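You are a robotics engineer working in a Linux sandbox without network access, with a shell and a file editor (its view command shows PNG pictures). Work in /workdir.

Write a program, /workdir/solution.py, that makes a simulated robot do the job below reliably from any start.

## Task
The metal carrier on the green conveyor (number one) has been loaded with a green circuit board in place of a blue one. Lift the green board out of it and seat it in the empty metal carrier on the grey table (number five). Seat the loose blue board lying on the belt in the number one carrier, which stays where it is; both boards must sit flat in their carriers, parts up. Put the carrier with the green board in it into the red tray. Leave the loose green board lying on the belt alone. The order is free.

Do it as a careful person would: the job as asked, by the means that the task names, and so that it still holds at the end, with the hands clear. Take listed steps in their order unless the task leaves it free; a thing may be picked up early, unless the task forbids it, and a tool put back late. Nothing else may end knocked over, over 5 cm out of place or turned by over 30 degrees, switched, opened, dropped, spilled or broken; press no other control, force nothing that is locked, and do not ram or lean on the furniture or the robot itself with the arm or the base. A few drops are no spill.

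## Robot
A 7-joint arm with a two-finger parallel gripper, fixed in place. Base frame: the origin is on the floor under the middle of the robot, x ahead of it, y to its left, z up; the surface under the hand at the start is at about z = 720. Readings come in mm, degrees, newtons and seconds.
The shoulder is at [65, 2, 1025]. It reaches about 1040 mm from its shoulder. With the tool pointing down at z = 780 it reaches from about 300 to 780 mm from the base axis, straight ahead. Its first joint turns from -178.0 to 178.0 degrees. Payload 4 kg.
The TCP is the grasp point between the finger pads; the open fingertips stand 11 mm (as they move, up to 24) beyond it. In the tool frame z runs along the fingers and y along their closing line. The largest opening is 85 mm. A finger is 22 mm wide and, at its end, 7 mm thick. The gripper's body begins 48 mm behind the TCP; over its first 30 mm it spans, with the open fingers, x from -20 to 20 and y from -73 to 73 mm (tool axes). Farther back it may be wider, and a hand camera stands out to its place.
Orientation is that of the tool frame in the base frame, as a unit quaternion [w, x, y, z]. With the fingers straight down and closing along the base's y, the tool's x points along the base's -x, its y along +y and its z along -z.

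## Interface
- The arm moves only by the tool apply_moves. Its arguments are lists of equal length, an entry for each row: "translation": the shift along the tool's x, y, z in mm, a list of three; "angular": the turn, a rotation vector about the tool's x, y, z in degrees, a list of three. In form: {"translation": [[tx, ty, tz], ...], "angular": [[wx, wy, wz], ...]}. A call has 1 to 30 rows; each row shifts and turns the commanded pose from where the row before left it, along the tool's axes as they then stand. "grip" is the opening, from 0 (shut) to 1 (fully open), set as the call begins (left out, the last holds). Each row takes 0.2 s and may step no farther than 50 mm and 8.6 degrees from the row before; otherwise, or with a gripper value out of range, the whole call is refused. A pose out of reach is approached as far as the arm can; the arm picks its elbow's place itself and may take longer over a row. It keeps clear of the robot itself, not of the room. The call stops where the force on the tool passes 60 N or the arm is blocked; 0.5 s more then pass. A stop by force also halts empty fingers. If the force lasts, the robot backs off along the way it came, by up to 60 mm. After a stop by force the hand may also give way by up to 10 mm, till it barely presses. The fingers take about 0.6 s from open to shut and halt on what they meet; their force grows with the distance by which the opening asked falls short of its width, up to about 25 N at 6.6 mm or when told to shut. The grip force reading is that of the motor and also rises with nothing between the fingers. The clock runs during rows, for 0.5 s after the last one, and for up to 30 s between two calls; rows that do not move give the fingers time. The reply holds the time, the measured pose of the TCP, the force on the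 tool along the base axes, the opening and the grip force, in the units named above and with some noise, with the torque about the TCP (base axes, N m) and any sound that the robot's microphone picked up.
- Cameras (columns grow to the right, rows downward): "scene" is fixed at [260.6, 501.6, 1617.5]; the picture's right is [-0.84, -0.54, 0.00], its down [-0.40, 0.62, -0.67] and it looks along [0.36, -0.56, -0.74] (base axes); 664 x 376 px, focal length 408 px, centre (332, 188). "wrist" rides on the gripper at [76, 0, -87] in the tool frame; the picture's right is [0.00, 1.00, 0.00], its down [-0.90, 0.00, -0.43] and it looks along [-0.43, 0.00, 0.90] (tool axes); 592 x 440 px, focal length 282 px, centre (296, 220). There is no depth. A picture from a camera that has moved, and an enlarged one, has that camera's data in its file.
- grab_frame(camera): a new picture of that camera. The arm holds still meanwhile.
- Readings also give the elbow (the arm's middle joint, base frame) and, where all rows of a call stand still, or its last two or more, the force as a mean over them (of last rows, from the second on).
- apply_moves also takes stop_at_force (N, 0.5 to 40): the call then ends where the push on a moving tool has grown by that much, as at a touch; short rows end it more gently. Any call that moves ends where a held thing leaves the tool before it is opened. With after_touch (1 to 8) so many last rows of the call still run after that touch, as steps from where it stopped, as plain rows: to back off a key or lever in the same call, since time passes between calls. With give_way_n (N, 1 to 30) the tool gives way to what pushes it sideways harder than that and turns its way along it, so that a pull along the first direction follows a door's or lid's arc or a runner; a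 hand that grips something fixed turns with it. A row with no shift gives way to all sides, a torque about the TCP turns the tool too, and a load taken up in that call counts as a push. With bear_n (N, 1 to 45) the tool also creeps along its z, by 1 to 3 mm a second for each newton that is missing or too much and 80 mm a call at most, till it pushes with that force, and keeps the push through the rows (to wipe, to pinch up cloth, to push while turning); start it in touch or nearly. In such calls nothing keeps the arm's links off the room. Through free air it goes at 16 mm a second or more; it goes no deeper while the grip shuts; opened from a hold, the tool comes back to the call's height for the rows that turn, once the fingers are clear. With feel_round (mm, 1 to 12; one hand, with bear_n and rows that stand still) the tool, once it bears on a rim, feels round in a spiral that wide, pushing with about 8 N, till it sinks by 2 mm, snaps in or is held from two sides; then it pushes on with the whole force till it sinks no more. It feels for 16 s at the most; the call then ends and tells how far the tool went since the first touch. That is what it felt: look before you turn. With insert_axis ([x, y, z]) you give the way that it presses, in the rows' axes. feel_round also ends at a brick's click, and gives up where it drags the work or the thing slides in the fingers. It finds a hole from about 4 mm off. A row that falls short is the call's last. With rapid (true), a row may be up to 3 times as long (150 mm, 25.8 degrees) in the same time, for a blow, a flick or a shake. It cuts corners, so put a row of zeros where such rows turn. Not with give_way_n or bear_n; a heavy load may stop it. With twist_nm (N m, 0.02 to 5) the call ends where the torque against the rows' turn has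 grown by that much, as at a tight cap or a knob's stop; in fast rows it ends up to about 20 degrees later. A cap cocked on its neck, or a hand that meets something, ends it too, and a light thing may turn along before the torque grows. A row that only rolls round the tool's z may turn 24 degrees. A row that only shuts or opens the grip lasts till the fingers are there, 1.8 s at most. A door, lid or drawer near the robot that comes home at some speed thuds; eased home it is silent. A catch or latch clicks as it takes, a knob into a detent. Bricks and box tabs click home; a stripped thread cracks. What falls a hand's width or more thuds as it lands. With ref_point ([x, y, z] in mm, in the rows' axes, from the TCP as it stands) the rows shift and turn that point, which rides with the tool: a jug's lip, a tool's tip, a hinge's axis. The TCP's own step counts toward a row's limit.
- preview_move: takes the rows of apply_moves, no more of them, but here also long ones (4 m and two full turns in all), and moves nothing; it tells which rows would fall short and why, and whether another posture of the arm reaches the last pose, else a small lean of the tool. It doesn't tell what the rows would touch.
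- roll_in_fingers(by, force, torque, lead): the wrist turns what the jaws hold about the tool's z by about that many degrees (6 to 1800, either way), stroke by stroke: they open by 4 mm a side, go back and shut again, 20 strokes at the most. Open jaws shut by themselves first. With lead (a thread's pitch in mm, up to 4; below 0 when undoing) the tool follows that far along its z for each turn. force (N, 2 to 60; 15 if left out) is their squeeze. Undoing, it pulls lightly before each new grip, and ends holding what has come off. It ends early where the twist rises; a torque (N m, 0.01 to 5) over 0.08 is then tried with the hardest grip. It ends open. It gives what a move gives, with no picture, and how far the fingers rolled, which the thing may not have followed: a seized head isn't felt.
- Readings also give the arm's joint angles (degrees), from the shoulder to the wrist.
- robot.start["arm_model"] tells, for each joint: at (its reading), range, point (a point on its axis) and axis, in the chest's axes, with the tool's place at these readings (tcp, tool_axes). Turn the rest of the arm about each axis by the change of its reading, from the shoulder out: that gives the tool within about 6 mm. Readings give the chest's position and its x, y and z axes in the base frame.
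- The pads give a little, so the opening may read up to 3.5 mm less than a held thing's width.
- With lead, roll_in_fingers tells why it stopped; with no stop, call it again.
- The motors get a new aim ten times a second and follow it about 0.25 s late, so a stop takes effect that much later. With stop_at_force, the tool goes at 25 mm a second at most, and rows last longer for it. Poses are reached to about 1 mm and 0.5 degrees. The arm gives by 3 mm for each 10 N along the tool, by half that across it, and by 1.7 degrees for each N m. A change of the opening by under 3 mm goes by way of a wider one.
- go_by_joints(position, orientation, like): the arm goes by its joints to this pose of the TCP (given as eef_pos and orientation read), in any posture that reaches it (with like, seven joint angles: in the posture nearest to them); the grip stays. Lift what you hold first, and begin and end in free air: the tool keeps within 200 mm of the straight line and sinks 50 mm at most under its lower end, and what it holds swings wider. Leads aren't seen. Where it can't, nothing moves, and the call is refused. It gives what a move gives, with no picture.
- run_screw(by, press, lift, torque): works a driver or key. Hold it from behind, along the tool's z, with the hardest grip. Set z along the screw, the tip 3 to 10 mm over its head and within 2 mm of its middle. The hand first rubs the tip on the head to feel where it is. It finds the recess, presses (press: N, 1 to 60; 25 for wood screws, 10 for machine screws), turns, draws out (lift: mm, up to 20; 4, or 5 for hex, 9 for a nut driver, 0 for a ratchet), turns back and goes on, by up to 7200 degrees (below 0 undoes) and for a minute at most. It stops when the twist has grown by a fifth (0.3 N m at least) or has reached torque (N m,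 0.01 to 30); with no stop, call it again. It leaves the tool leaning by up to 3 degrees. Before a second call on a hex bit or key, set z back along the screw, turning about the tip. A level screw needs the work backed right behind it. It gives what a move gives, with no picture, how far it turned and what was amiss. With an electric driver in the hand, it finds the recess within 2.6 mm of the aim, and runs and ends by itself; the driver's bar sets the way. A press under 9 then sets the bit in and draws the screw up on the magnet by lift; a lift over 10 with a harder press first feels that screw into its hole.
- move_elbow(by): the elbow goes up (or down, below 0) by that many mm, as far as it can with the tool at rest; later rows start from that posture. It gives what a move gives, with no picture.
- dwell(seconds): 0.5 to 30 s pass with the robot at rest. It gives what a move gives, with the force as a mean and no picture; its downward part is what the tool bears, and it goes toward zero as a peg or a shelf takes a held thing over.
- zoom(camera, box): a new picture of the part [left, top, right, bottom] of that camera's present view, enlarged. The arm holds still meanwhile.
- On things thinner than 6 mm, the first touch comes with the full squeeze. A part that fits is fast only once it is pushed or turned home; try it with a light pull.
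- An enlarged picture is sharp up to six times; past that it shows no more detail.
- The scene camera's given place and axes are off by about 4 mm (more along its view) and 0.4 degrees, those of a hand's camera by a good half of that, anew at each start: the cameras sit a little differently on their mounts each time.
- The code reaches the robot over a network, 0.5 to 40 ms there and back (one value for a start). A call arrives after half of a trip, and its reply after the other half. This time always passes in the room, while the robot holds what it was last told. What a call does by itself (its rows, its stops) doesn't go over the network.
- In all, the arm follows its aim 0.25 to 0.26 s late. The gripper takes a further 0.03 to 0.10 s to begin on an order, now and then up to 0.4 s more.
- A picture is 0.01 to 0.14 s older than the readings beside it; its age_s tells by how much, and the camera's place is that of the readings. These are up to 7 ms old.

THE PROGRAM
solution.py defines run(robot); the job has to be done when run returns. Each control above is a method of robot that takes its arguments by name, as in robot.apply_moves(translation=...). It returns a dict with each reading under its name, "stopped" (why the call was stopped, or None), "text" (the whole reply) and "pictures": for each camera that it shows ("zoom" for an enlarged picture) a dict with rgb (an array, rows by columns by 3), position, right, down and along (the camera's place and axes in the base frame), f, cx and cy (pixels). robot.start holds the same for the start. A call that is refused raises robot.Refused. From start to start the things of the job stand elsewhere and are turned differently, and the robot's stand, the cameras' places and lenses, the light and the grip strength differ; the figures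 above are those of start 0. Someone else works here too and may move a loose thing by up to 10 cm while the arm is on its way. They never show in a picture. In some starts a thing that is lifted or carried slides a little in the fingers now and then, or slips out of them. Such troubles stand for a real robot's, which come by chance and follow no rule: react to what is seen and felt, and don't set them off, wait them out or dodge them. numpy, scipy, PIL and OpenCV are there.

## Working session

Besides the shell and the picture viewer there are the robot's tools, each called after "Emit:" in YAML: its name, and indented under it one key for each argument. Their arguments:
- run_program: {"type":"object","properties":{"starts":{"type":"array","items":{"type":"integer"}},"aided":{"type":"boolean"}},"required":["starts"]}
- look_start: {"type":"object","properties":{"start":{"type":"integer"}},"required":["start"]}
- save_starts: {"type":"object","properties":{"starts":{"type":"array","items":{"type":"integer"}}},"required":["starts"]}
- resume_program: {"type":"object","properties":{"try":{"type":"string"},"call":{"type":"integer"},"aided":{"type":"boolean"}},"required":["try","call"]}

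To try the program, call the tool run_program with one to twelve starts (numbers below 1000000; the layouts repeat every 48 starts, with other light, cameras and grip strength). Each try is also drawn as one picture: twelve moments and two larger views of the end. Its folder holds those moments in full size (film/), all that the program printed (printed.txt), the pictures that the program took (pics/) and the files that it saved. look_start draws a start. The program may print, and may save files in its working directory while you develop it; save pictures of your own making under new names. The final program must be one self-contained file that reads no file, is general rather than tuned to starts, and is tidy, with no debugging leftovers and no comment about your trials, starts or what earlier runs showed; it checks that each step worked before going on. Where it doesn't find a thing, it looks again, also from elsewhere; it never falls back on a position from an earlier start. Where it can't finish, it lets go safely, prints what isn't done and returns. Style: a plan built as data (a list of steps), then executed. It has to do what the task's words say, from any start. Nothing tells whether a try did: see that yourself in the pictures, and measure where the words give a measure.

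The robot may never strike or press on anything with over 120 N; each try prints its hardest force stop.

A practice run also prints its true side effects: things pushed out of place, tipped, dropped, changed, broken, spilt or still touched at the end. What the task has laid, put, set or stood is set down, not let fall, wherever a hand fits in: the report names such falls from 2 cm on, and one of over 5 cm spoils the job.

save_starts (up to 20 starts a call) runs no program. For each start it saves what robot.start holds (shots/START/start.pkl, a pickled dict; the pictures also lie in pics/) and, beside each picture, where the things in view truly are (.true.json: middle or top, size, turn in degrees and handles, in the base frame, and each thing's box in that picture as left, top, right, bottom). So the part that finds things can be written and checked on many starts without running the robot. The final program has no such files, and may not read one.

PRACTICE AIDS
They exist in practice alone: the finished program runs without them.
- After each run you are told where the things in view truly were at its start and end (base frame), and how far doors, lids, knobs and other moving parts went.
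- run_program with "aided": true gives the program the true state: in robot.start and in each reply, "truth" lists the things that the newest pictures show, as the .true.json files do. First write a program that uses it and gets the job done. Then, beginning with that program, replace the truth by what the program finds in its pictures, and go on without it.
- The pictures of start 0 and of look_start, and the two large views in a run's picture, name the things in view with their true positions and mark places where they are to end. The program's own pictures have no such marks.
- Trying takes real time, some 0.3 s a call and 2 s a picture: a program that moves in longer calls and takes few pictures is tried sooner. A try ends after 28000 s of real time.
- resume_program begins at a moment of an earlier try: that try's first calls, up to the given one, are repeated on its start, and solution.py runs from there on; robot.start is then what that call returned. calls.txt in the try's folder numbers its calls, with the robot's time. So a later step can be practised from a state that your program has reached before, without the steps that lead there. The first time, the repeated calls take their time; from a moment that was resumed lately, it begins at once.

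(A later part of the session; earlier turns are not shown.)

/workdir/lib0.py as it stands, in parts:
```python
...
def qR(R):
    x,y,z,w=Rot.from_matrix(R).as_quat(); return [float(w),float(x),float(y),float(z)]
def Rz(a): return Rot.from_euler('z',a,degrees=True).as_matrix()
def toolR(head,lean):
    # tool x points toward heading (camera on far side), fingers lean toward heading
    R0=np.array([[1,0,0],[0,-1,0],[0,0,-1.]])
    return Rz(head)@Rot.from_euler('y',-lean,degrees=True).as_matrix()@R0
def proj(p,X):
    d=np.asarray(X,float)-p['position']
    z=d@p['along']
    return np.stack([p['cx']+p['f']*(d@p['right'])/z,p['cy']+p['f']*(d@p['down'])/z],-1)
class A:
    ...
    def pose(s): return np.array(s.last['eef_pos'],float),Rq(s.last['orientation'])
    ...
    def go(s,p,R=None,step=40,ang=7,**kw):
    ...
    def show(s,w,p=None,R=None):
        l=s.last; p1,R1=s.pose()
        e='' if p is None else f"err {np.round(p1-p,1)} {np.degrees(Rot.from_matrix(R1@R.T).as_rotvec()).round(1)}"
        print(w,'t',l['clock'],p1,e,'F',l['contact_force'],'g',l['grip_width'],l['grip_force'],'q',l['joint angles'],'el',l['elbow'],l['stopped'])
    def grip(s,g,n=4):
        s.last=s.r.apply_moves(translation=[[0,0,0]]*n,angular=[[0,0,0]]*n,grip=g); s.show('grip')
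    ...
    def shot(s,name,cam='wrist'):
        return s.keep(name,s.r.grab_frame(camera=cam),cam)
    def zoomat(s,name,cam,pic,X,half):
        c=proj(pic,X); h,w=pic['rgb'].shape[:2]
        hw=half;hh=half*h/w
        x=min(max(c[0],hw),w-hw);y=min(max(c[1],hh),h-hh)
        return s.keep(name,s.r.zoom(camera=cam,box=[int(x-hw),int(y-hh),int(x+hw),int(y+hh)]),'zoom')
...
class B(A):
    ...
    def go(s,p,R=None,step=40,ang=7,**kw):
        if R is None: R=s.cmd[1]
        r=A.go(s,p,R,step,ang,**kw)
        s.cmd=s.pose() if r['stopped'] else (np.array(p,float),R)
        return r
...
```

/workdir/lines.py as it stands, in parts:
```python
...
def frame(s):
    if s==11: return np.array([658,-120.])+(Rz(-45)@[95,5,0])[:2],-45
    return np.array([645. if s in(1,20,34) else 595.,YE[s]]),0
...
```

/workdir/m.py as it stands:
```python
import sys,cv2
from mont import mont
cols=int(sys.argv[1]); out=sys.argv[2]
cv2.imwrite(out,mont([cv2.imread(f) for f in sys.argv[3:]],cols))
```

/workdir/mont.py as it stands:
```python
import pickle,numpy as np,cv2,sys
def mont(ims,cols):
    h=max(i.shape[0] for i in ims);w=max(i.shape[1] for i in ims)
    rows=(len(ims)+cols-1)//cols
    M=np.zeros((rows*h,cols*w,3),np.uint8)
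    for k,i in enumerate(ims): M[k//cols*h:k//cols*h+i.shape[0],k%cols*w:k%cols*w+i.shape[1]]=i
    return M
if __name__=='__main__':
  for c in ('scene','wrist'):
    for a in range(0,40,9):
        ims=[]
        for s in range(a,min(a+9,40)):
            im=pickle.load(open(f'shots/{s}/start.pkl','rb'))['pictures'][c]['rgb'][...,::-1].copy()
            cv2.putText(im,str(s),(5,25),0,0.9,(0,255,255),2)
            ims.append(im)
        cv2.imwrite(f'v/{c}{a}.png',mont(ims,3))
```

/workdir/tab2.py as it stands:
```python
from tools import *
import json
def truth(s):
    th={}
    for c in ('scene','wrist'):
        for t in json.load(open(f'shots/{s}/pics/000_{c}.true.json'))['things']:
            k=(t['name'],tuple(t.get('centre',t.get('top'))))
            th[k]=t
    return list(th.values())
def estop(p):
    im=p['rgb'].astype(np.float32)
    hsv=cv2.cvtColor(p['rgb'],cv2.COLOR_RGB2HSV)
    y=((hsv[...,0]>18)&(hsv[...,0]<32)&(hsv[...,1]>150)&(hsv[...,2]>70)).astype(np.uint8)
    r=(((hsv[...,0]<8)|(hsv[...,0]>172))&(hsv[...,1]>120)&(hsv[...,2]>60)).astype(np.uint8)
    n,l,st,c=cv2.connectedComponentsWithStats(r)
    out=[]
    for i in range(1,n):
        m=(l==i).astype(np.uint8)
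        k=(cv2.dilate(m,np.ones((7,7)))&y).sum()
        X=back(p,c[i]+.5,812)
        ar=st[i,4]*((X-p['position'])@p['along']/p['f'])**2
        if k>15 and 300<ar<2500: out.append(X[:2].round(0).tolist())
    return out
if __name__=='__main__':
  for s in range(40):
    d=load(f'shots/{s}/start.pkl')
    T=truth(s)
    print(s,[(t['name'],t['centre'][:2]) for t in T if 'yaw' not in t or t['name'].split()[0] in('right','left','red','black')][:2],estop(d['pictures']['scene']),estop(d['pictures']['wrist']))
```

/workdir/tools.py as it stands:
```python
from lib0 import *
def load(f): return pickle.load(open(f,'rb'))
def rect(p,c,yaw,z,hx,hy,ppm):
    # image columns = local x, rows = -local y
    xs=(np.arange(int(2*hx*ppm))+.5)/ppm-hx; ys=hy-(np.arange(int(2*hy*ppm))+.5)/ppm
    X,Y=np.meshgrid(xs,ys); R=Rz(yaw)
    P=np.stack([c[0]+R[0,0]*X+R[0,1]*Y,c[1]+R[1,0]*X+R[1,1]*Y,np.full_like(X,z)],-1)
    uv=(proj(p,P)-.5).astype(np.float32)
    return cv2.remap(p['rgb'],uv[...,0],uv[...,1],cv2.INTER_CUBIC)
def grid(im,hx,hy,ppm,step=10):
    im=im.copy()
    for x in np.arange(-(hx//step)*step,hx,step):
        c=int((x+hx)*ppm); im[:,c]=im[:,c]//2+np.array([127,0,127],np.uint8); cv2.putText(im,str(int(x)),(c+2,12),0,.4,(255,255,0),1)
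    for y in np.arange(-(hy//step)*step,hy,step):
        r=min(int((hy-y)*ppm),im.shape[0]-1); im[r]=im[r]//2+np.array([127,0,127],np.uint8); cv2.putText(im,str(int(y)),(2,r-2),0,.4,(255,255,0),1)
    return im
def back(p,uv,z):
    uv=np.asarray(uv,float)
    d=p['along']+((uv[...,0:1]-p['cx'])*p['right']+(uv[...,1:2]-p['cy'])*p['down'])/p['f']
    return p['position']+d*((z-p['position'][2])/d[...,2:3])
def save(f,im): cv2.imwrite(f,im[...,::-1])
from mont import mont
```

```bash
cd /workdir; grep '^go' runs/007_start0/printed.txt | sed -e 's/F \[[^]]*\] g [0-9.]* [0-9.]*//' -e 's/ el .*//' | head -22 | cut -c1-170; cat > sweep.py <<'E'
from tools import *
import glob
from scipy.ndimage import uniform_filter, median_filter
V=[load(f) for f in sorted(glob.glob('runs/007_start0/v??.pkl'))][:27]
# hand mask
m=np.ones((440,592),np.uint8)
cv2.fillPoly(m,[np.array([(0,335),(95,320),(160,250),(200,250),(200,320),(175,390),(420,390),(380,320),(380,250),(420,250),(490,320),(592,335),(592,440),(0,440)])],0)
ppm=1.0; c=[740,180]; hx,hy=330,420
Z=np.arange(715,960,3.)
S=[]
for z in Z:
    I=[];M=[]
    for p in V:
        q=dict(p); g=cv2.cvtColor(p['rgb'],cv2.COLOR_RGB2GRAY).astype(np.float32); g=np.log(g+15)
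        g=g-cv2.GaussianBlur(g,(0,0),4)
        q['rgb']=np.dstack([g,m.astype(np.float32)])
        r=rect(q,c,0,z,hx,hy,ppm)
        xs=np.arange(r.shape[1])/ppm-hx+c[0]; ys=hy-np.arange(r.shape[0])/ppm+c[1]
        d=np.hypot(xs[None]-p['position'][0],ys[:,None]-p['position'][1])
        w=(r[...,1]>.99)*(d<230)
        g=r[...,0]; g=g/np.sqrt(uniform_filter(g*g,7)+.002)
        I.append(g*w);M.append(w)
    I=np.array(I);n=np.array(M).sum(0)
    s=(I.sum(0)**2-(I**2).sum(0))/np.maximum(n*(n-1),6)
    S.append(uniform_filter(s,7).astype(np.float32))
S=np.array(S);H=Z[S.argmax(0)];C=S.max(0)
np.savez('hmap.npz',H=H,C=C)
col=cv2.applyColorMap(np.clip((median_filter(H,5)-715)/245*255,0,255).astype(np.uint8),cv2.COLORMAP_TURBO)[...,::-1].copy()
col[C<.2]=0
col=cv2.resize(col,None,fx=1.6,fy=1.6,interpolation=0)
bar=cv2.applyColorMap(np.linspace(255,0,col.shape[0]).astype(np.uint8)[:,None].repeat(60,1),cv2.COLORMAP_TURBO)[...,::-1].copy()
for z in range(720,960,10): cv2.putText(bar,str(z),(5,int((960-z)/245*col.shape[0])+4),0,.5,(0,0,0),1)
save('v/a.png',np.hstack([grid(col,hx,hy,1.6,50),bar]))
E
time python3 sweep.py
```

```text
go t 8.4 [ 518.7  -99.1 1001.7] err [-1.3  0.9  1.7] [0.1 0.4 0.2]  q [26.8, 16.0, 54.3, 106.2, -28.3, 49.1, 40.5]
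go t 9.4 [ 520.7  -18.8 1002.3] err [0.7 1.2 2.3] [-0.2  0.1  0.1]  q [42.8, 14.4, 56.9, 108.3, -22.1, 45.8, 24.3]
go t 10.3 [ 520.2   59.7 1001.6] err [ 0.2 -0.3  1.6] [-0.2  0.1  0.1]  q [54.7, 15.1, 56.7, 107.8, -17.3, 44.7, 9.2]
go t 11.3 [ 519.1  137.7 1000.2] err [-0.9 -2.3  0.2] [-0.2  0.1  0.1]  q [65.2, 19.1, 58.0, 104.6, -16.8, 46.1, -1.6]
go t 12.3 [518.2 216.9 997.1] err [-1.8 -3.1 -2.9] [-0.2  0.1  0.1]  q [70.9, 24.3, 56.0, 98.8, -17.2, 48.9, -11.3]
go t 13.2 [515.7 299.2 999.3] err [-4.3 -0.8 -0.7] [-0.2  0.1  0.1]  q [75.5, 31.0, 55.8, 89.7, -19.5, 54.5, -18.9]
go t 14.2 [516.6 379.1 998.1] err [-3.4 -0.9 -1.9] [-0.2  0.1  0.1]  q [76.2, 38.0, 53.2, 77.8, -21.1, 60.8, -26.3]
go t 15.2 [ 519.1  460.6 1000. ] err [-0.9  0.6  0. ] [-0.3  0.1 -0.1]  q [74.9, 46.4, 52.2, 60.9, -23.9, 70.3, -33.3]
go t 16.3 [ 517.6  542.2 1001.8] err [-2.4  2.2  1.8] [-0.2  0.1  0.1]  q [70.1, 55.8, 49.5, 37.0, -25.8, 82.6, -42.5]
go t 18.6 [ 650.8  541.9 1037.5] err [-9.2  1.9 -2.5] [ 0.2  0.2 -2. ]  q [45.4, 65.1, 39.4, 2.3, -33.8, 88.7, -11.4]
go t 20.2 [ 646.9  470.5 1038.1] err [-13.1   0.5  -1.9] [ 0.2  0.1 -1.9]  q [52.4, 49.1, 36.2, 42.1, -26.5, 69.4, -0.6]
go t 21.2 [ 642.7  403.3 1039.5] err [-17.3   3.3  -0.5] [ 0.2 -0.  -2.1]  q [52.7, 41.7, 36.7, 57.2, -24.7, 62.4, 2.7]
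go t 22.2 [ 641.8  333.8 1036.6] err [-18.2   3.8  -3.4] [ 0.4  0.2 -2.1]  q [50.8, 36.1, 37.0, 68.2, -23.7, 57.2, 5.4]
go t 23.1 [ 637.8  261.1 1038.6] err [-22.2   1.1  -1.4] [ 0.4  0.1 -2. ]  q [49.1, 31.3, 39.8, 76.8, -23.9, 54.0, 8.5]
go t 24.1 [ 636.5  191.6 1039.4] err [-23.5   1.6  -0.6] [ 0.4 -0.  -2.1]  q [45.4, 27.7, 40.7, 82.6, -23.0, 51.7, 10.4]
go t 25.3 [ 631.7  121.2 1036.8] err [-28.3   1.2  -3.2] [ 0.2  0.  -2.1]  q [42.2, 25.1, 43.7, 87.7, -23.7, 49.9, 13.4]
go t 26.2 [ 632.8   48.  1037.4] err [-27.2  -2.   -2.6] [ 0.2  0.  -2. ]  q [35.4, 23.7, 44.1, 89.6, -24.3, 49.5, 16.4]
go t 27.2 [ 626.8  -22.9 1037.4] err [-33.2  -2.9  -2.6] [ 0.1  0.  -2.2]  q [30.2, 23.1, 46.7, 91.1, -25.9, 49.4, 19.7]
go t 28.2 [ 623.2  -89.7 1037.1] err [-36.8   0.3  -2.9] [ 0.4  0.2 -2.1]  q [22.5, 23.7, 46.7, 90.3, -27.6, 50.4, 22.5]
go t 29.4 [ 724.  -105.9 1036.3] err [-36.   -5.9  -3.7] [ 0.2  0.5 -2. ]  q [14.5, 34.7, 43.0, 75.1, -35.4, 51.5, 24.3]
go t 30.4 [ 725.8  -37.1 1034.6] err [-34.2  -7.1  -5.4] [-0.2  0.1 -2.2]  q [21.1, 33.6, 42.0, 77.3, -33.0, 48.9, 21.8]
go t 31.4 [ 728.9   33.  1035.8] err [-31.1  -7.   -4.2] [-0.  -0.  -2.5]  q [27.8, 34.2, 43.1, 76.3, -32.9, 49.6, 19.4]
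real	2m2.087s
user	1m58.421s
sys	0m19.553s
```

View /workdir/v/a.png

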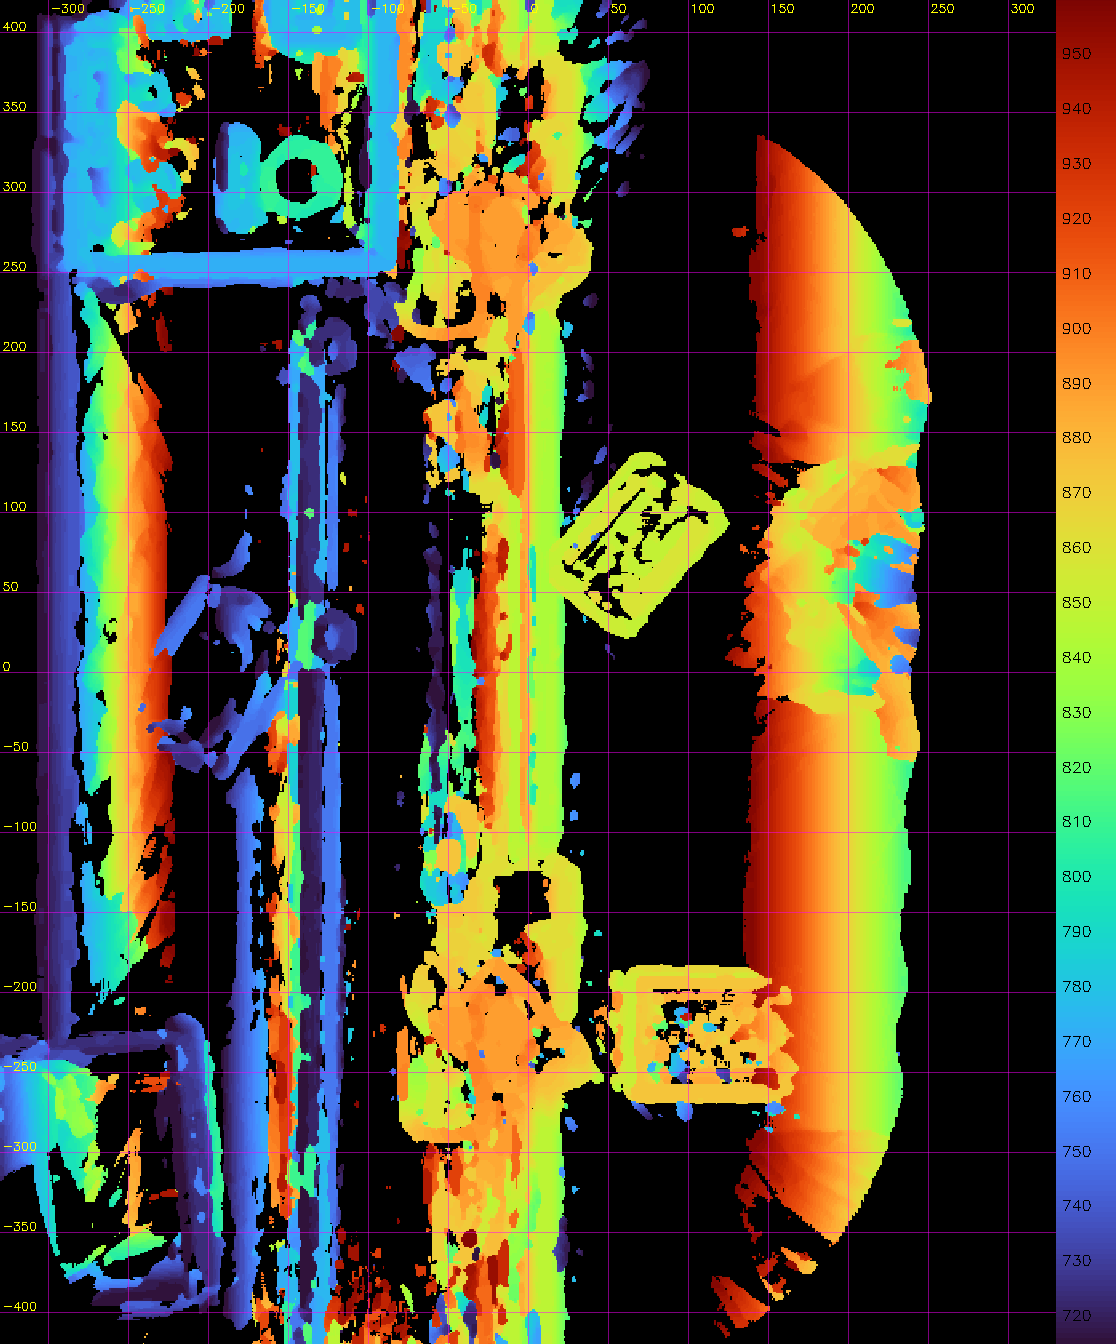

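```bash
cd /workdir; cat > ov.py <<'E'
from lines import *
BOX={ # line frame x0,x1,y0,y1,z0,z1
'guard':(3,6,-830,-88,720,815),
'box':(-145,55,-52,330,720,772),
'stop':(-22,22,-22,22,772,812),
'post':(-15,30,-905,-860,720,1400),
'post2':(-380,-340,-900,-860,720,1020),
'clampL':(85,175,-85,5,850,895),
'clampR':(85,175,-585,-495,850,895),
'clampFL':(320,420,-260,-170,850,895),
'belt':(160,356,-900,300,850,850),
}
def draw(p,s,k=2):
    im=cv2.resize(p['rgb'],None,fx=k,fy=k,interpolation=cv2.INTER_CUBIC);o,a=frame(s)
    for n,b in BOX.items():
        C=np.array([[b[i],b[2+j],b[4+l]] for i in(0,1) for j in(0,1) for l in(0,1)],float)
        C=C@Rz(a).T+[o[0],o[1],0]
        for i in range(8):
            for j in (1,2,4):
                if i&j: continue
                L=np.linspace(C[i],C[i|j],40); ok=(L-p['position'])@p['along']>30
                if ok.sum()>1: cv2.polylines(im,[(proj(p,L[ok])*k).astype(np.int32)],False,(255,0,255),1)
    return im
if __name__=='__main__':
    ims=[draw(load(f'shots/{s}/start.pkl')['pictures']['scene'],s,1.5) for s in (0,9,16,24,11,19)]
    save('v/a.png',mont(ims,2))
    save('v/b.png',mont([draw(load(f'runs/007_start0/v{n}.pkl'),0,1.5) for n in (27,28,29,31)],2))
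E
python3 ov.py
```

```text
(no output)
```

View /workdir/v/a.png

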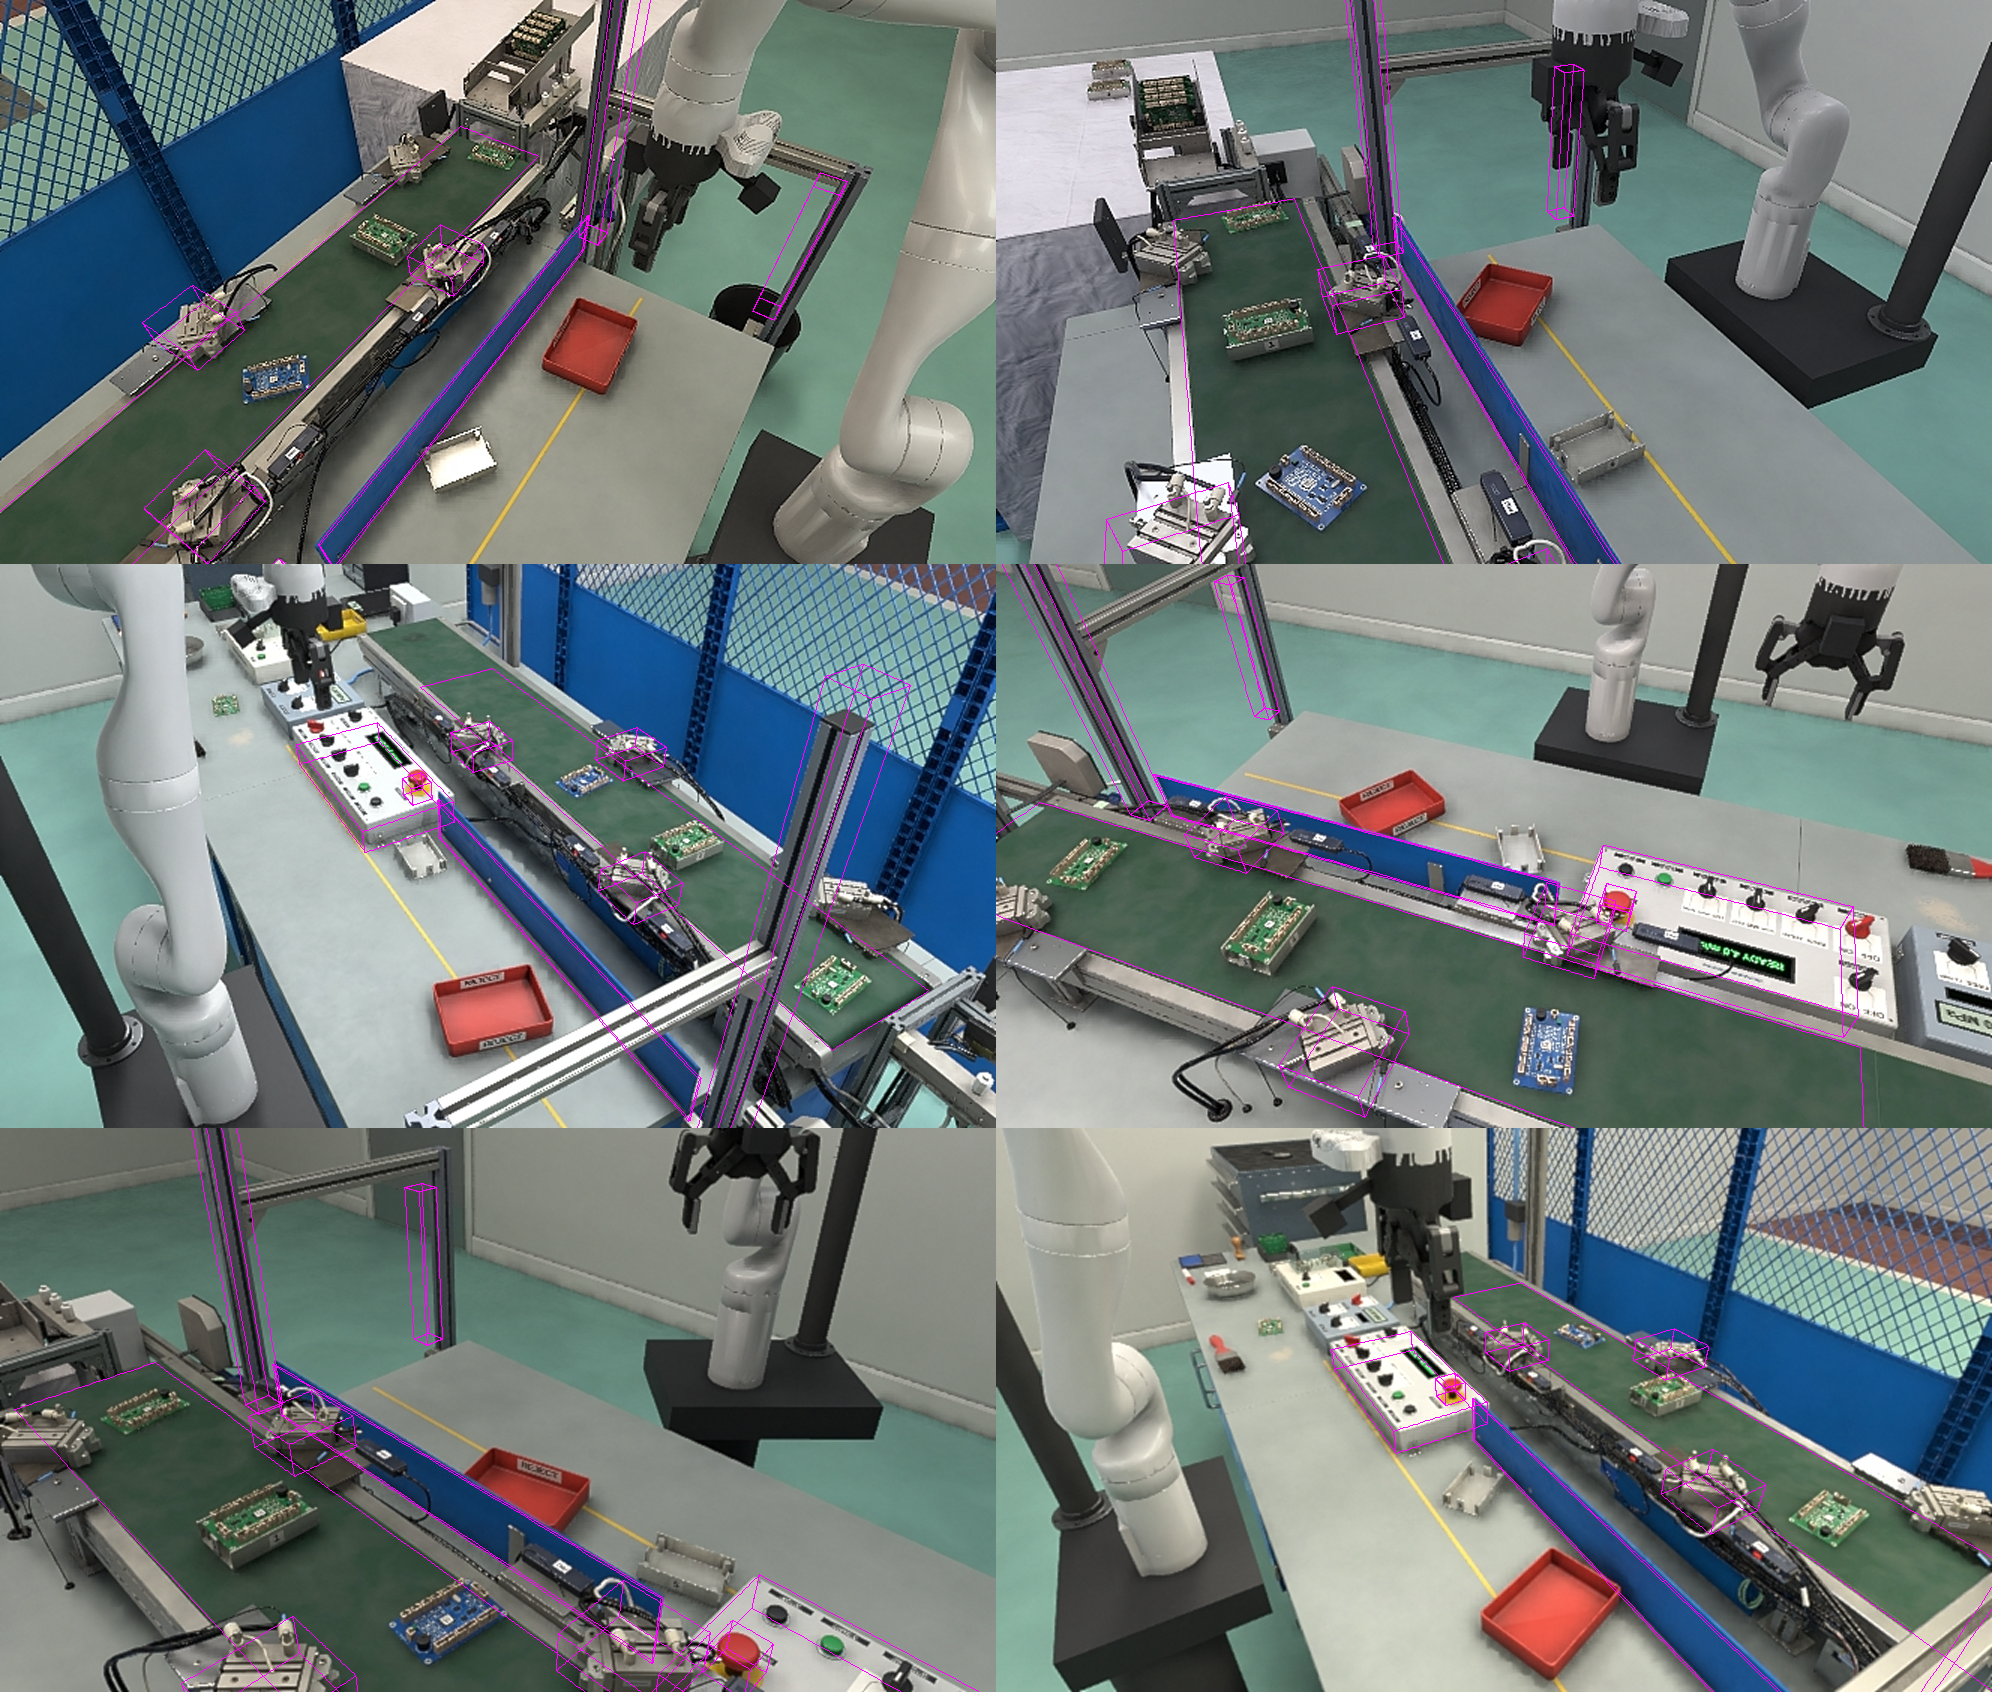

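View /workdir/v/b.png

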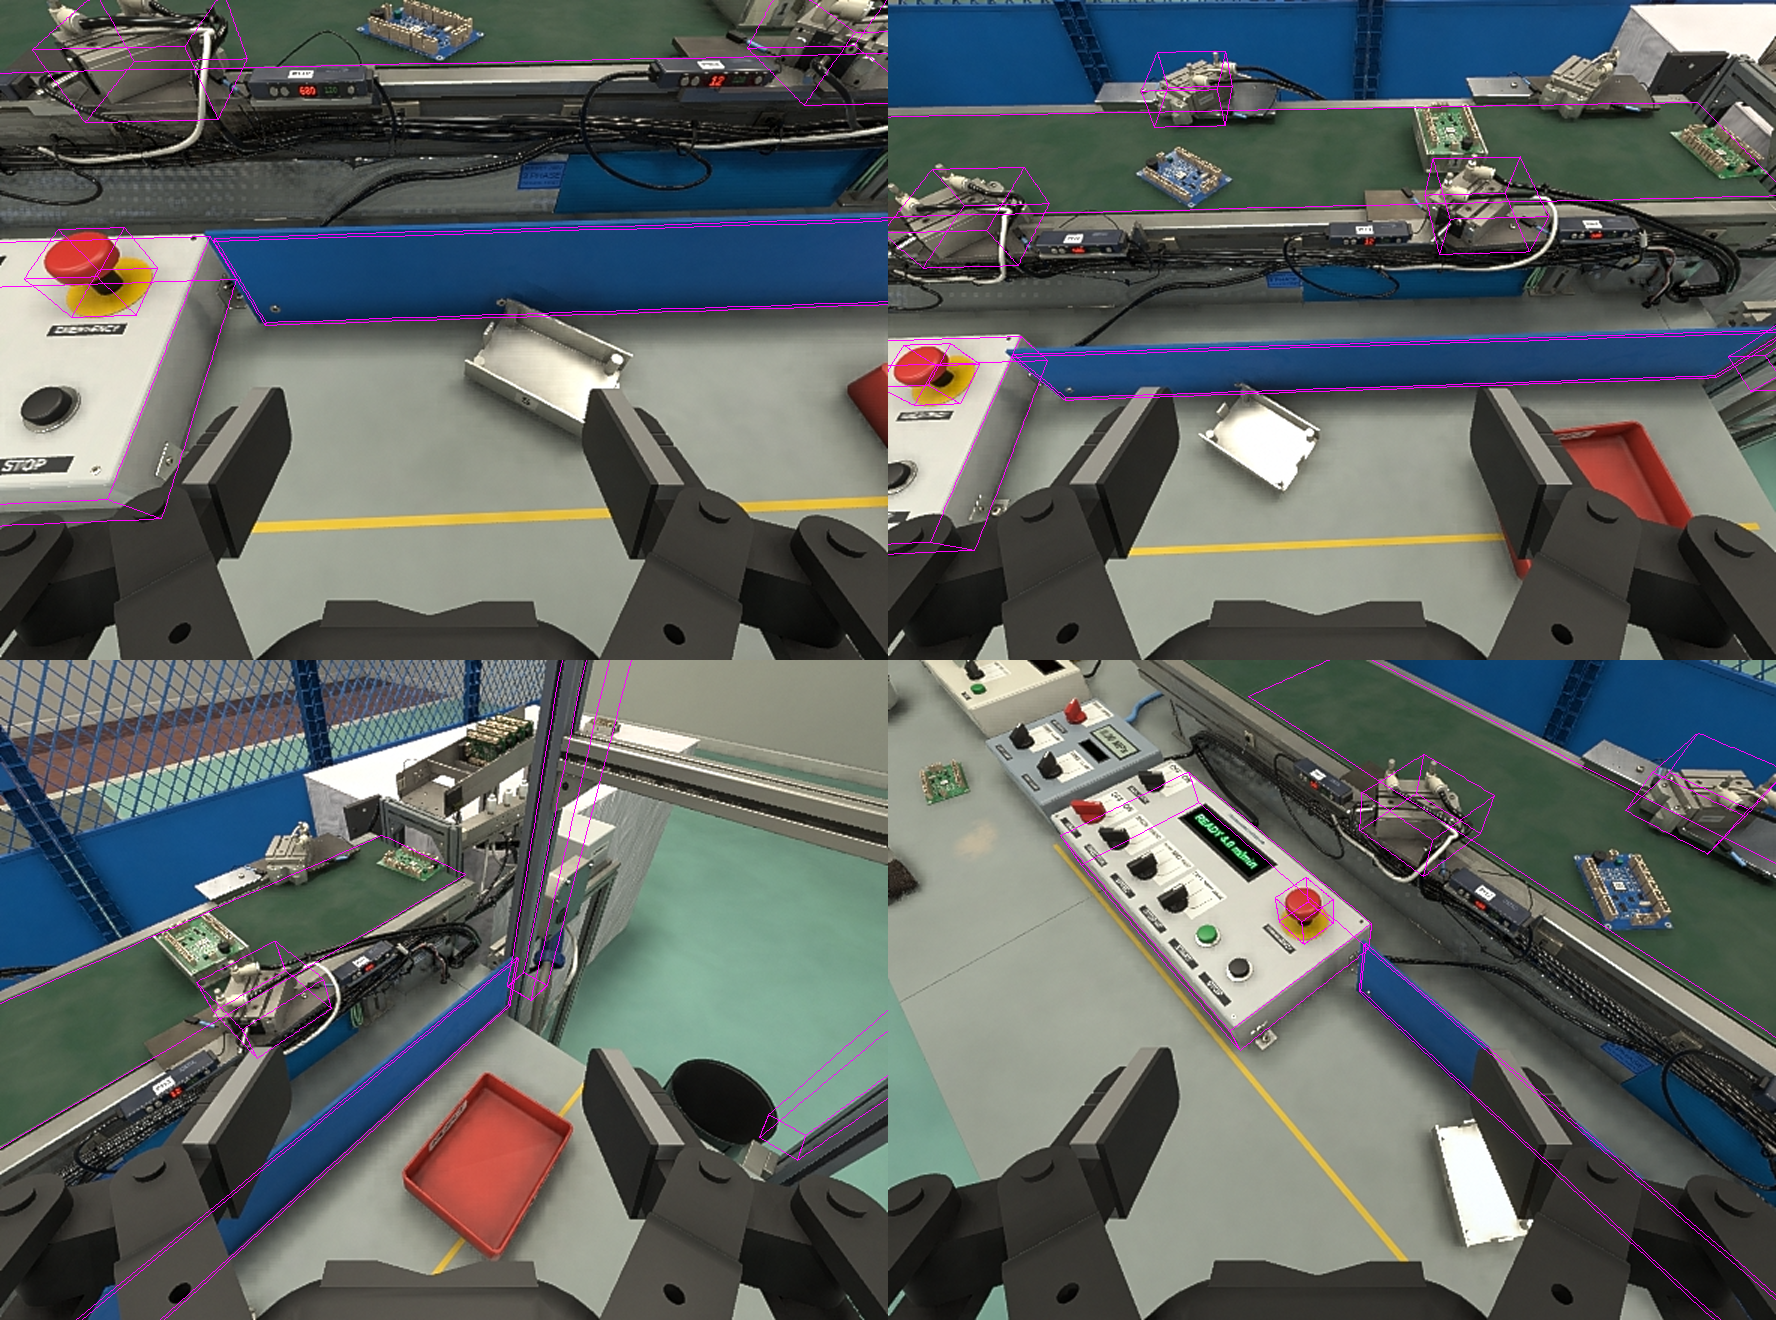

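```bash
cd /workdir; cat >> lib0.py <<'E'
def tip(w):
    s=(w/2-5)/57.15
    return 10.9+57.15*(np.sqrt(1-s*s)-np.sqrt(1-(37.6/57.15)**2))
def tcp_for(point,R,w):
    # lowest corner of the fingertip at `point`
    lean=np.arccos(-R[2,2])
    low=tip(w)*R[:,2]-11*R[:,0]*np.sign(R[2,0])*(lean>.01)
    return np.array(point,float)-low
class C(A):
    def fine(s,p,R,n=4,tol=.6,**kw):
        for k in range(n):
            s.go(p,R,**kw)
            if np.abs(s.pose()[0]-p).max()<tol: break
    def joints(s,p,R,like):
        s.last=s.r.go_by_joints(position=list(map(float,p)),orientation=qR(R),like=like); s.show('joints',np.array(p),R)
E
cat lib0.py > solution.py; cat >> solution.py <<'E'
def run(robot):
    a=C(robot); np.set_printoptions(precision=2,suppress=True)
    sc=robot.start['pictures']['scene']
    a.joints([450,0,1080],toolR(0,0),[40,20,60,90,-20,80,20])
    P=np.array([620,-40,1000.]); d=P-sc['position']; h=np.degrees(np.arctan2(d[1],d[0]))
    def hand(n):
        p,R=a.pose(); z=a.zoomat(n,'scene',sc,p-70*R[:,2],125); pickle.dump((p,R),open(n+'_pose.pkl','wb'))
    for g in (1,.75,.25):
        a.go(P,toolR(h,-35),grip=g); a.grip(g); hand('h%d'%(g*100))
    a.go(P,toolR(h+90,0)); R=Rot.from_rotvec(np.radians(35)*np.array([-np.sin(np.radians(h)),np.cos(np.radians(h)),0])).as_matrix()@toolR(h+90,0)
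    a.go(P,R); hand('hside')
    a.go([620,0,1020],toolR(0,25),grip=1)
    n=0
    for p,hd,ln in (([700,-48,960],0,25),([720,-110,960],0,25),([680,0,960],-20,35),([640,-48,950],0,50),([730,30,960],-40,35),([760,-48,960],0,25)):
        a.go(p,toolR(hd,ln)); w=a.shot('c%d'%n); a.zoomat('cz%d'%n,'wrist',w,[725,-50,880],130); n+=1
    # green board
    R=toolR(0,30); p=tcp_for([853,-48,877.3],R,54.5)
    a.go(p+[0,0,40],R,grip=.78); a.fine(p+[0,0,6],R); a.go(p,R,step=2,stop_at_force=4)
    a.shot('g0'); a.grip(0,6); a.shot('g1')
    a.go(p+[0,0,40],R,step=8); w=a.shot('g2'); a.zoomat('g2z','scene',sc,p+[0,0,30],55); a.zoomat('g2w','wrist',w,p+[10,0,20],180)
    a.last=robot.dwell(seconds=2); print(a.last['text'])
    a.go([620,0,1000],toolR(0,30)); a.go([450,0,900],toolR(0,30)); a.shot('g3')
    a.go(p+[0,0,60],R); a.fine(p+[0,0,6],R,tol=.4,n=8); a.go(p-[0,0,3],R,step=1,stop_at_force=3); a.shot('g4'); a.grip(.78); a.go(p+[0,0,50],R); w=a.shot('g5'); a.zoomat('g5z','wrist',w,[853,-48,873],120)
    # blue board by the buzzer
    a.go([780,100,980],toolR(10,30),grip=.35)
    b=np.array([805,259,0])+Rz(140)@[12.2,-35.5,0]; print(b)
    R=toolR(20,28); p=tcp_for([b[0],b[1],854.5],R,12)
    a.go(p+[0,0,60],R); a.shot('b0'); a.fine(p+[0,0,15],R); a.go(p,R,step=2,stop_at_force=4); a.shot('b1'); a.grip(0,6); a.shot('b2')
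    a.go(p+[0,0,25],R,step=6); a.shot('b3'); a.zoomat('b3z','scene',sc,p,55)
    R2=toolR(-10,28); p=tcp_for([b[0],b[1],854.5],R2,12)
    a.go(p+[0,0,25],R2,ang=4); a.shot('b4'); a.go(p-[0,0,3],R2,step=2,stop_at_force=3); a.grip(.35); a.go(p+[0,0,60],R2); a.shot('b5')
E
```

```text
(no output)
```

Emit:
run_program:
  starts: [0]
  aided: true

```text
start 0: the program ran to its end; ended at 82 s after 81 calls; force stops 0; side effects: none; picture: runs/008_start0/film.png
truly, at the start (base frame, mm): circuit board middle [853.0, -48.0, 878.0], turned -90.0 degrees; seat of the number five carrier top [541.0, 173.0, 743.0], turned -34.0 degrees; circuit board middle [805.0, 259.0, 857.0], turned 140.0 degrees; seat of the number one carrier top [853.0, -48.0, 873.0], turned -90.0 degrees; number five board carrier middle [541.0, 173.0, 733.0], turned -34.0 degrees; reject tray top [470.0, -133.0, 723.0], turned -85.0 degrees; right switch lead middle [674.0, -83.0, 853.0]; right cylinder cable middle [682.0, -41.0, 851.0]; reject tray middle [470.0, -133.0, 737.0], turned -85.0 degrees
truly, at the end (base frame, mm): circuit board middle [510.0, 0.0, 727.0], turned -89.0 degrees; seat of the number five carrier top [541.0, 173.0, 743.0], turned -34.0 degrees; circuit board middle [800.0, 260.0, 857.0], turned 130.0 degrees; seat of the number one carrier top [847.0, -46.0, 873.0], turned -89.0 degrees; number five board carrier middle [541.0, 173.0, 733.0], turned -34.0 degrees; left far clamp jaw middle [939.0, 278.0, 870.0], slid to 0.0 (shut 0.0, open 55.0); left near clamp jaw middle [739.0, 435.0, 870.0], slid to 0.3 (shut 0.0, open 60.0); left fibre loop middle [689.0, 361.0, 830.0]; left switch lead middle [674.0, 417.0, 853.0]; left cylinder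 cable middle [682.0, 459.0, 851.0]; right amplifier lead middle [686.0, 93.0, 814.0]; number one board carrier middle [847.0, -46.0, 863.0], turned -89.0 degrees; right cylinder cable middle [682.0, -41.0, 851.0]; right switch lead middle [674.0, -83.0, 853.0]
truly, parts that move: right near clamp jaw slides from 0 (shut) to 60 (open) mm: 0.3 at the start, 0.3 to 0.3 on the way, 0.3 at the end; right far clamp jaw slides from 0 (shut) to 55 (open) mm: 0 at the start, 0 to 0 on the way, 0 at the end; left far clamp jaw slides from 0 (shut) to 55 (open) mm: 0 at the start, 0 to 0 on the way, 0 at the end; left near clamp jaw slides from 0 (shut) to 60 (open) mm: 0.3 at the start, 0.3 to 0.3 on the way, 0.3 at the end; red emergency stop slides from 0 (shut) to 8 (open) mm: 0 at the start, 0 to 0 on the way, 0 at the end
9] None
go t 59.9 [851.2 -47.9 896.2] err [-1.1  0.1 -1.4] [-0.1 -0.  -0.4] F [0.2, 0.0, 0.5] g 0.0 19.7 q [-3.4, 54.3, 2.2, 55.4, -5.7, 40.5, 7.3] el [400.5, -24.0, 1269.1] None
grip t 61.9 [851.3 -47.9 896. ]  F [0.3, -0.6, -1.4] g 68.3 0.1 q [-3.4, 54.3, 2.2, 55.4, -5.7, 40.4, 7.3] el [400.5, -24.0, 1269.1] None
go t 62.8 [851.3 -49.5 949.1] err [-1.  -1.5 -1.5] [-0.   0.1  0.1] F [0.5, -0.5, -0.6] g 68.3 0.1 q [-3.8, 52.0, 2.2, 50.2, -5.5, 48.2, 7.4] el [388.9, -28.2, 1285.7] None
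go t 64.5 [778.   99.4 982. ] err [-2.  -0.6  2. ] [-0.1 -0.   0.1] F [0.2, -0.5, -1.0] g 29.4 0.2 q [7.7, 40.1, 0.8, 67.8, -2.7, 42.2, 4.4] el [330.5, 30.8, 1349.3] None
[818.47 294.04   0.  ]
go t 66.2 [819.4 296.8 944.7] err [2.8 3.5 3. ] [ 0.   0.2 -0.3] F [0.5, -0.2, 0.2] g 29.4 0.1 q [21.9, 58.1, 1.3, 37.1, -0.5, 56.9, -1.6] el [393.2, 127.4, 1248.9] None
go t 67.2 [818.1 292.1 895.9] err [ 1.5 -1.2 -0.8] [ 0.3 -0.1  0.4] F [-0.2, -0.3, 0.1] g 29.4 0.1 q [21.2, 58.9, 0.6, 44.6, -0.6, 48.3, -0.5] el [397.4, 123.8, 1239.0] None
go t 67.9 [816.8 292.9 897.2] err [ 0.2 -0.4  0.5] [-0.2 -0.4 -0.1] F [0.2, 0.1, 0.6] g 29.4 0.0 q [21.9, 58.6, 1.3, 45.1, -0.2, 48.0, -1.5] el [393.9, 129.5, 1244.5] None
go t 70.0 [815.7 292.3 880.6] err [-0.9 -1.  -1.1] [-0.   0.2 -0.1] F [0.2, 0.1, -0.2] g 29.4 0.1 q [21.7, 59.5, 1.1, 46.0, -0.4, 46.6, -1.3] el [399.9, 127.7, 1236.7] None
grip t 72.0 [815.7 292.  882.2]  F [-0.2, -0.4, 1.5] g 13.0 24.9 q [21.6, 59.4, 1.1, 46.0, -0.4, 46.7, -1.3] el [398.4, 129.5, 1238.0] None
go t 73.6 [816.  295.1 905.4] err [-0.6  1.8 -1.3] [-0.   0.2 -0.1] F [-0.7, -0.4, 0.0] g 13.0 25.1 q [21.9, 58.6, 1.2, 43.3, -0.3, 50.2, -1.5] el [395.8, 127.5, 1244.3] None
go t 75.8 [816.1 294.4 907.7] err [-0.4  0.   1. ] [-0.  -0.1  0.1] F [-0.3, 0.6, -0.2] g 13.0 24.4 q [31.4, 63.9, 16.5, 32.0, 1.9, 62.0, -37.4] el [385.8, 193.0, 1210.1] None
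go t 79.5 [816.6 293.4 882.6] err [ 0.1 -1.   3.9] [-0.  -0.1  0.2] F [-0.7, -0.2, 0.1] g 13.0 25.0 q [31.6, 64.7, 16.5, 34.9, 2.0, 58.4, -38.0] el [385.8, 191.2, 1205.2] stopped in row 15: the force on the tool changed by as much as was asked; the commanded pose now lies on the row's line, as far along as the tool got
grip t 81.1 [816.6 293.5 882.5]  F [0.6, -0.2, -0.5] g 29.6 0.2 q [31.6, 64.7, 16.5, 34.9, 2.0, 58.4, -38.0] el [385.8, 191.2, 1205.2] None
go t 82.0 [816.3 293.5 942. ] err [-0.2 -0.9  0.3] [ 0.2  0.2 -0.4] F [0.5, -0.7, -0.3] g 29.6 0.0 q [30.4, 63.8, 16.1, 25.5, 1.6, 68.7, -36.7] el [391.4, 185.6, 1208.7] None
```

```bash
cd /workdir; D=$(ls -d runs/* | tail -1); echo $D; sed -e 's/ q \[.*\] el \[[^]]*\]//' $D/printed.txt | tail -n +14| cut -c1-190; python3 m.py 3 v/b.png $D/{g1,g2w,g2z,g3,g5z,b1,b3,b3z,b4}.png; python3 - <<E
from tools import *
ims=[]
for n in ('h100','h75','h25','hside'):
    p=load('$D/'+n+'.pkl');t,R=load('$D/'+n+'_pose.pkl')
    ppm=2.2;us=np.arange(-110,110,1/ppm);zs=np.arange(-230,40,1/ppm);U,Z=np.meshgrid(us,zs)
    P=t+U[...,None]*R[:,0 if n=='hside' else 1]+Z[...,None]*R[:,2]
    uv=(proj(p,P)-.5).astype(np.float32); im=cv2.remap(p['rgb'],uv[...,0],uv[...,1],cv2.INTER_CUBIC)
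    im=(255*(im/255)**.6).astype(np.uint8)
    for u in range(-100,101,20): c=int((u+110)*ppm); im[:,c]=(255,0,255); cv2.putText(im,str(u),(c+2,12),0,.4,(255,255,0),1)
    for z in range(-220,40,20): c=int((z+230)*ppm); im[c]=(255,0,255); cv2.putText(im,str(z),(2,c-2),0,.4,(255,255,0),1)
    ims.append(im)
save('v/a.png',mont(ims,4))
E
```

```text
runs/008_start0
go t 28.9 [640.6 -46.4 949.8] err [ 0.6  1.6 -0.2] [ 0.1 -0.3  0.3] F [0.3, 0.1, -0.3] g 85.1 0.0 None
go t 31.1 [729.4  27.4 961.6] err [-0.6 -2.6  1.6] [-0.3  0.1 -0.3] F [0.4, 0.3, -0.1] g 85.1 0.0 None
go t 33.1 [759.3 -46.7 957.9] err [-0.7  1.3 -2.1] [ 0.2 -0.2  0.2] F [0.3, -0.4, 0.7] g 85.1 0.1 None
go t 34.3 [851.8 -45.7 940. ] err [-0.5  2.3 -0.6] [-0.2  0.1  0.2] F [0.8, -0.9, 0.3] g 66.0 0.0 None
go t 35.0 [852.7 -51.2 911.1] err [ 0.4 -3.2  4.5] [-0.2 -0.3 -0.3] F [-1.3, 0.1, 0.5] g 66.5 0.3 None
go t 35.8 [852.4 -49.8 903.2] err [ 0.1 -1.8 -3.4] [0.2 0.3 0.2] F [0.3, -1.0, -0.7] g 66.1 0.0 None
go t 36.5 [852.2 -47.7 906.7] err [-0.1  0.3  0.1] [-0.1 -0.  -0. ] F [-0.7, -0.5, 0.1] g 66.1 0.0 None
go t 37.8 [852.8 -48.1 901.1] err [ 0.5 -0.1  0.5] [-0.1 -0.1 -0.3] F [0.7, -0.5, 0.3] g 66.1 0.1 None
grip t 39.8 [853.  -48.  900.7]  F [-0.5, 0.3, 0.5] g 53.5 25.2 None
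go t 41.4 [853.  -48.6 941.6] err [ 0.7 -0.6  1. ] [0.4 0.2 0.3] F [-0.4, 0.9, -0.3] g 53.5 25.4 None
clock: 44.0
eef_pos: [853.0, -48.4, 941.5]
orientation: [-0.004, 0.966, 0.002, 0.257]
contact_force: [0.1, 0.8, -0.4]
mean force: [0.1, -0.07, -0.41]
torque: [0.0, 0.02, -0.02]
grip_width: 53.5
grip_force: 25.2
joint angles: [-2.6, 52.6, 5.5, 50.4, -9.7, 47.7, 9.6]
elbow: [396.2, -20.8, 1278.3]
chest position: [-0.3, -0.2, 1024.8]
chest axes: [[1.0, 0.0, 0.0], [0.0, 1.0, 0.0], [0.0, 0.0, 1.0]]
go t 46.1 [617.2   0.  998.8] err [-2.8  0.  -1.2] [-0.4  0.1 -0.3] F [0.3, -0.4, -0.4] g 53.5 24.5 None
go t 48.4 [452.8  -0.6 900.6] err [ 2.8 -0.6  0.6] [ 0.3 -0.3  0.2] F [0.4, -0.8, 1.0] g 0.0 19.7 stopped in row 5: the held thing left the tool; the commanded pose is now the measured one
go t 51.2 [852.  -46.9 960.6] err [-0.3  1.1  0. ] [-0.   0.1  0.1] F [0.5, -0.7, -0.4] g 0.0 20.1 None
go t 52.1 [853.1 -46.7 906.3] err [ 0.8  1.3 -0.3] [-0.1 -0.3  0.2] F [-0.3, 0.1, 0.9] g 0.0 19.1 None
go t 52.8 [852.7 -47.7 906.8] err [0.4 0.3 0.2] [ 0.3 -0.  -0.3] F [-0.7, 1.3, 0.6] g 0.0 20.1 None
go t 53.5 [852.4 -48.2 905.9] err [ 0.1 -0.2 -0.7] [-0.  -0.1 -0.4] F [0.8, -1.4, -0.5] g 0.0 19.3 None
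go t 54.3 [851.4 -49.  907.3] err [-0.9 -1.   0.7] [-0.4  0.3  0.1] F [0.9, 0.2, -0.3] g 0.0 19.1 None
go t 55.0 [852.3 -48.7 905.9] err [ 0.  -0.7 -0.7] [0.3 0.2 0.1] F [0.1, 0.6, 0.7] g 0.0 19.6 None
go t 55.7 [851.7 -47.4 907.2] err [-0.6  0.6  0.6] [-0.  -0.1  0.1] F [-0.3, -0.2, -0.3] g 0.0 19.5 None
go t 56.5 [853.1 -48.8 905.8] err [ 0.8 -0.8 -0.8] [-0.  -0.1  0.1] F [0.0, 0.0, 0.3] g 0.0 18.9 None
go t 57.2 [852.6 -47.8 908.4] err [0.3 0.2 1.8] [-0.  -0.1  0.1] F [-0.8, -0.6, 0.3] g 0.0 20.2 None
go t 59.9 [851.2 -47.9 896.2] err [-1.1  0.1 -1.4] [-0.1 -0.  -0.4] F [0.2, 0.0, 0.5] g 0.0 19.7 None
grip t 61.9 [851.3 -47.9 896. ]  F [0.3, -0.6, -1.4] g 68.3 0.1 None
go t 62.8 [851.3 -49.5 949.1] err [-1.  -1.5 -1.5] [-0.   0.1  0.1] F [0.5, -0.5, -0.6] g 68.3 0.1 None
go t 64.5 [778.   99.4 982. ] err [-2.  -0.6  2. ] [-0.1 -0.   0.1] F [0.2, -0.5, -1.0] g 29.4 0.2 None
[818.47 294.04   0.  ]
go t 66.2 [819.4 296.8 944.7] err [2.8 3.5 3. ] [ 0.   0.2 -0.3] F [0.5, -0.2, 0.2] g 29.4 0.1 None
go t 67.2 [818.1 292.1 895.9] err [ 1.5 -1.2 -0.8] [ 0.3 -0.1  0.4] F [-0.2, -0.3, 0.1] g 29.4 0.1 None
go t 67.9 [816.8 292.9 897.2] err [ 0.2 -0.4  0.5] [-0.2 -0.4 -0.1] F [0.2, 0.1, 0.6] g 29.4 0.0 None
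go t 70.0 [815.7 292.3 880.6] err [-0.9 -1.  -1.1] [-0.   0.2 -0.1] F [0.2, 0.1, -0.2] g 29.4 0.1 None
grip t 72.0 [815.7 292.  882.2]  F [-0.2, -0.4, 1.5] g 13.0 24.9 None
go t 73.6 [816.  295.1 905.4] err [-0.6  1.8 -1.3] [-0.   0.2 -0.1] F [-0.7, -0.4, 0.0] g 13.0 25.1 None
go t 75.8 [816.1 294.4 907.7] err [-0.4  0.   1. ] [-0.  -0.1  0.1] F [-0.3, 0.6, -0.2] g 13.0 24.4 None
go t 79.5 [816.6 293.4 882.6] err [ 0.1 -1.   3.9] [-0.  -0.1  0.2] F [-0.7, -0.2, 0.1] g 13.0 25.0 stopped in row 15: the force on the tool changed by as much as was asked; the commanded po
grip t 81.1 [816.6 293.5 882.5]  F [0.6, -0.2, -0.5] g 29.6 0.2 None
go t 82.0 [816.3 293.5 942. ] err [-0.2 -0.9  0.3] [ 0.2  0.2 -0.4] F [0.5, -0.7, -0.3] g 29.6 0.0 None
```

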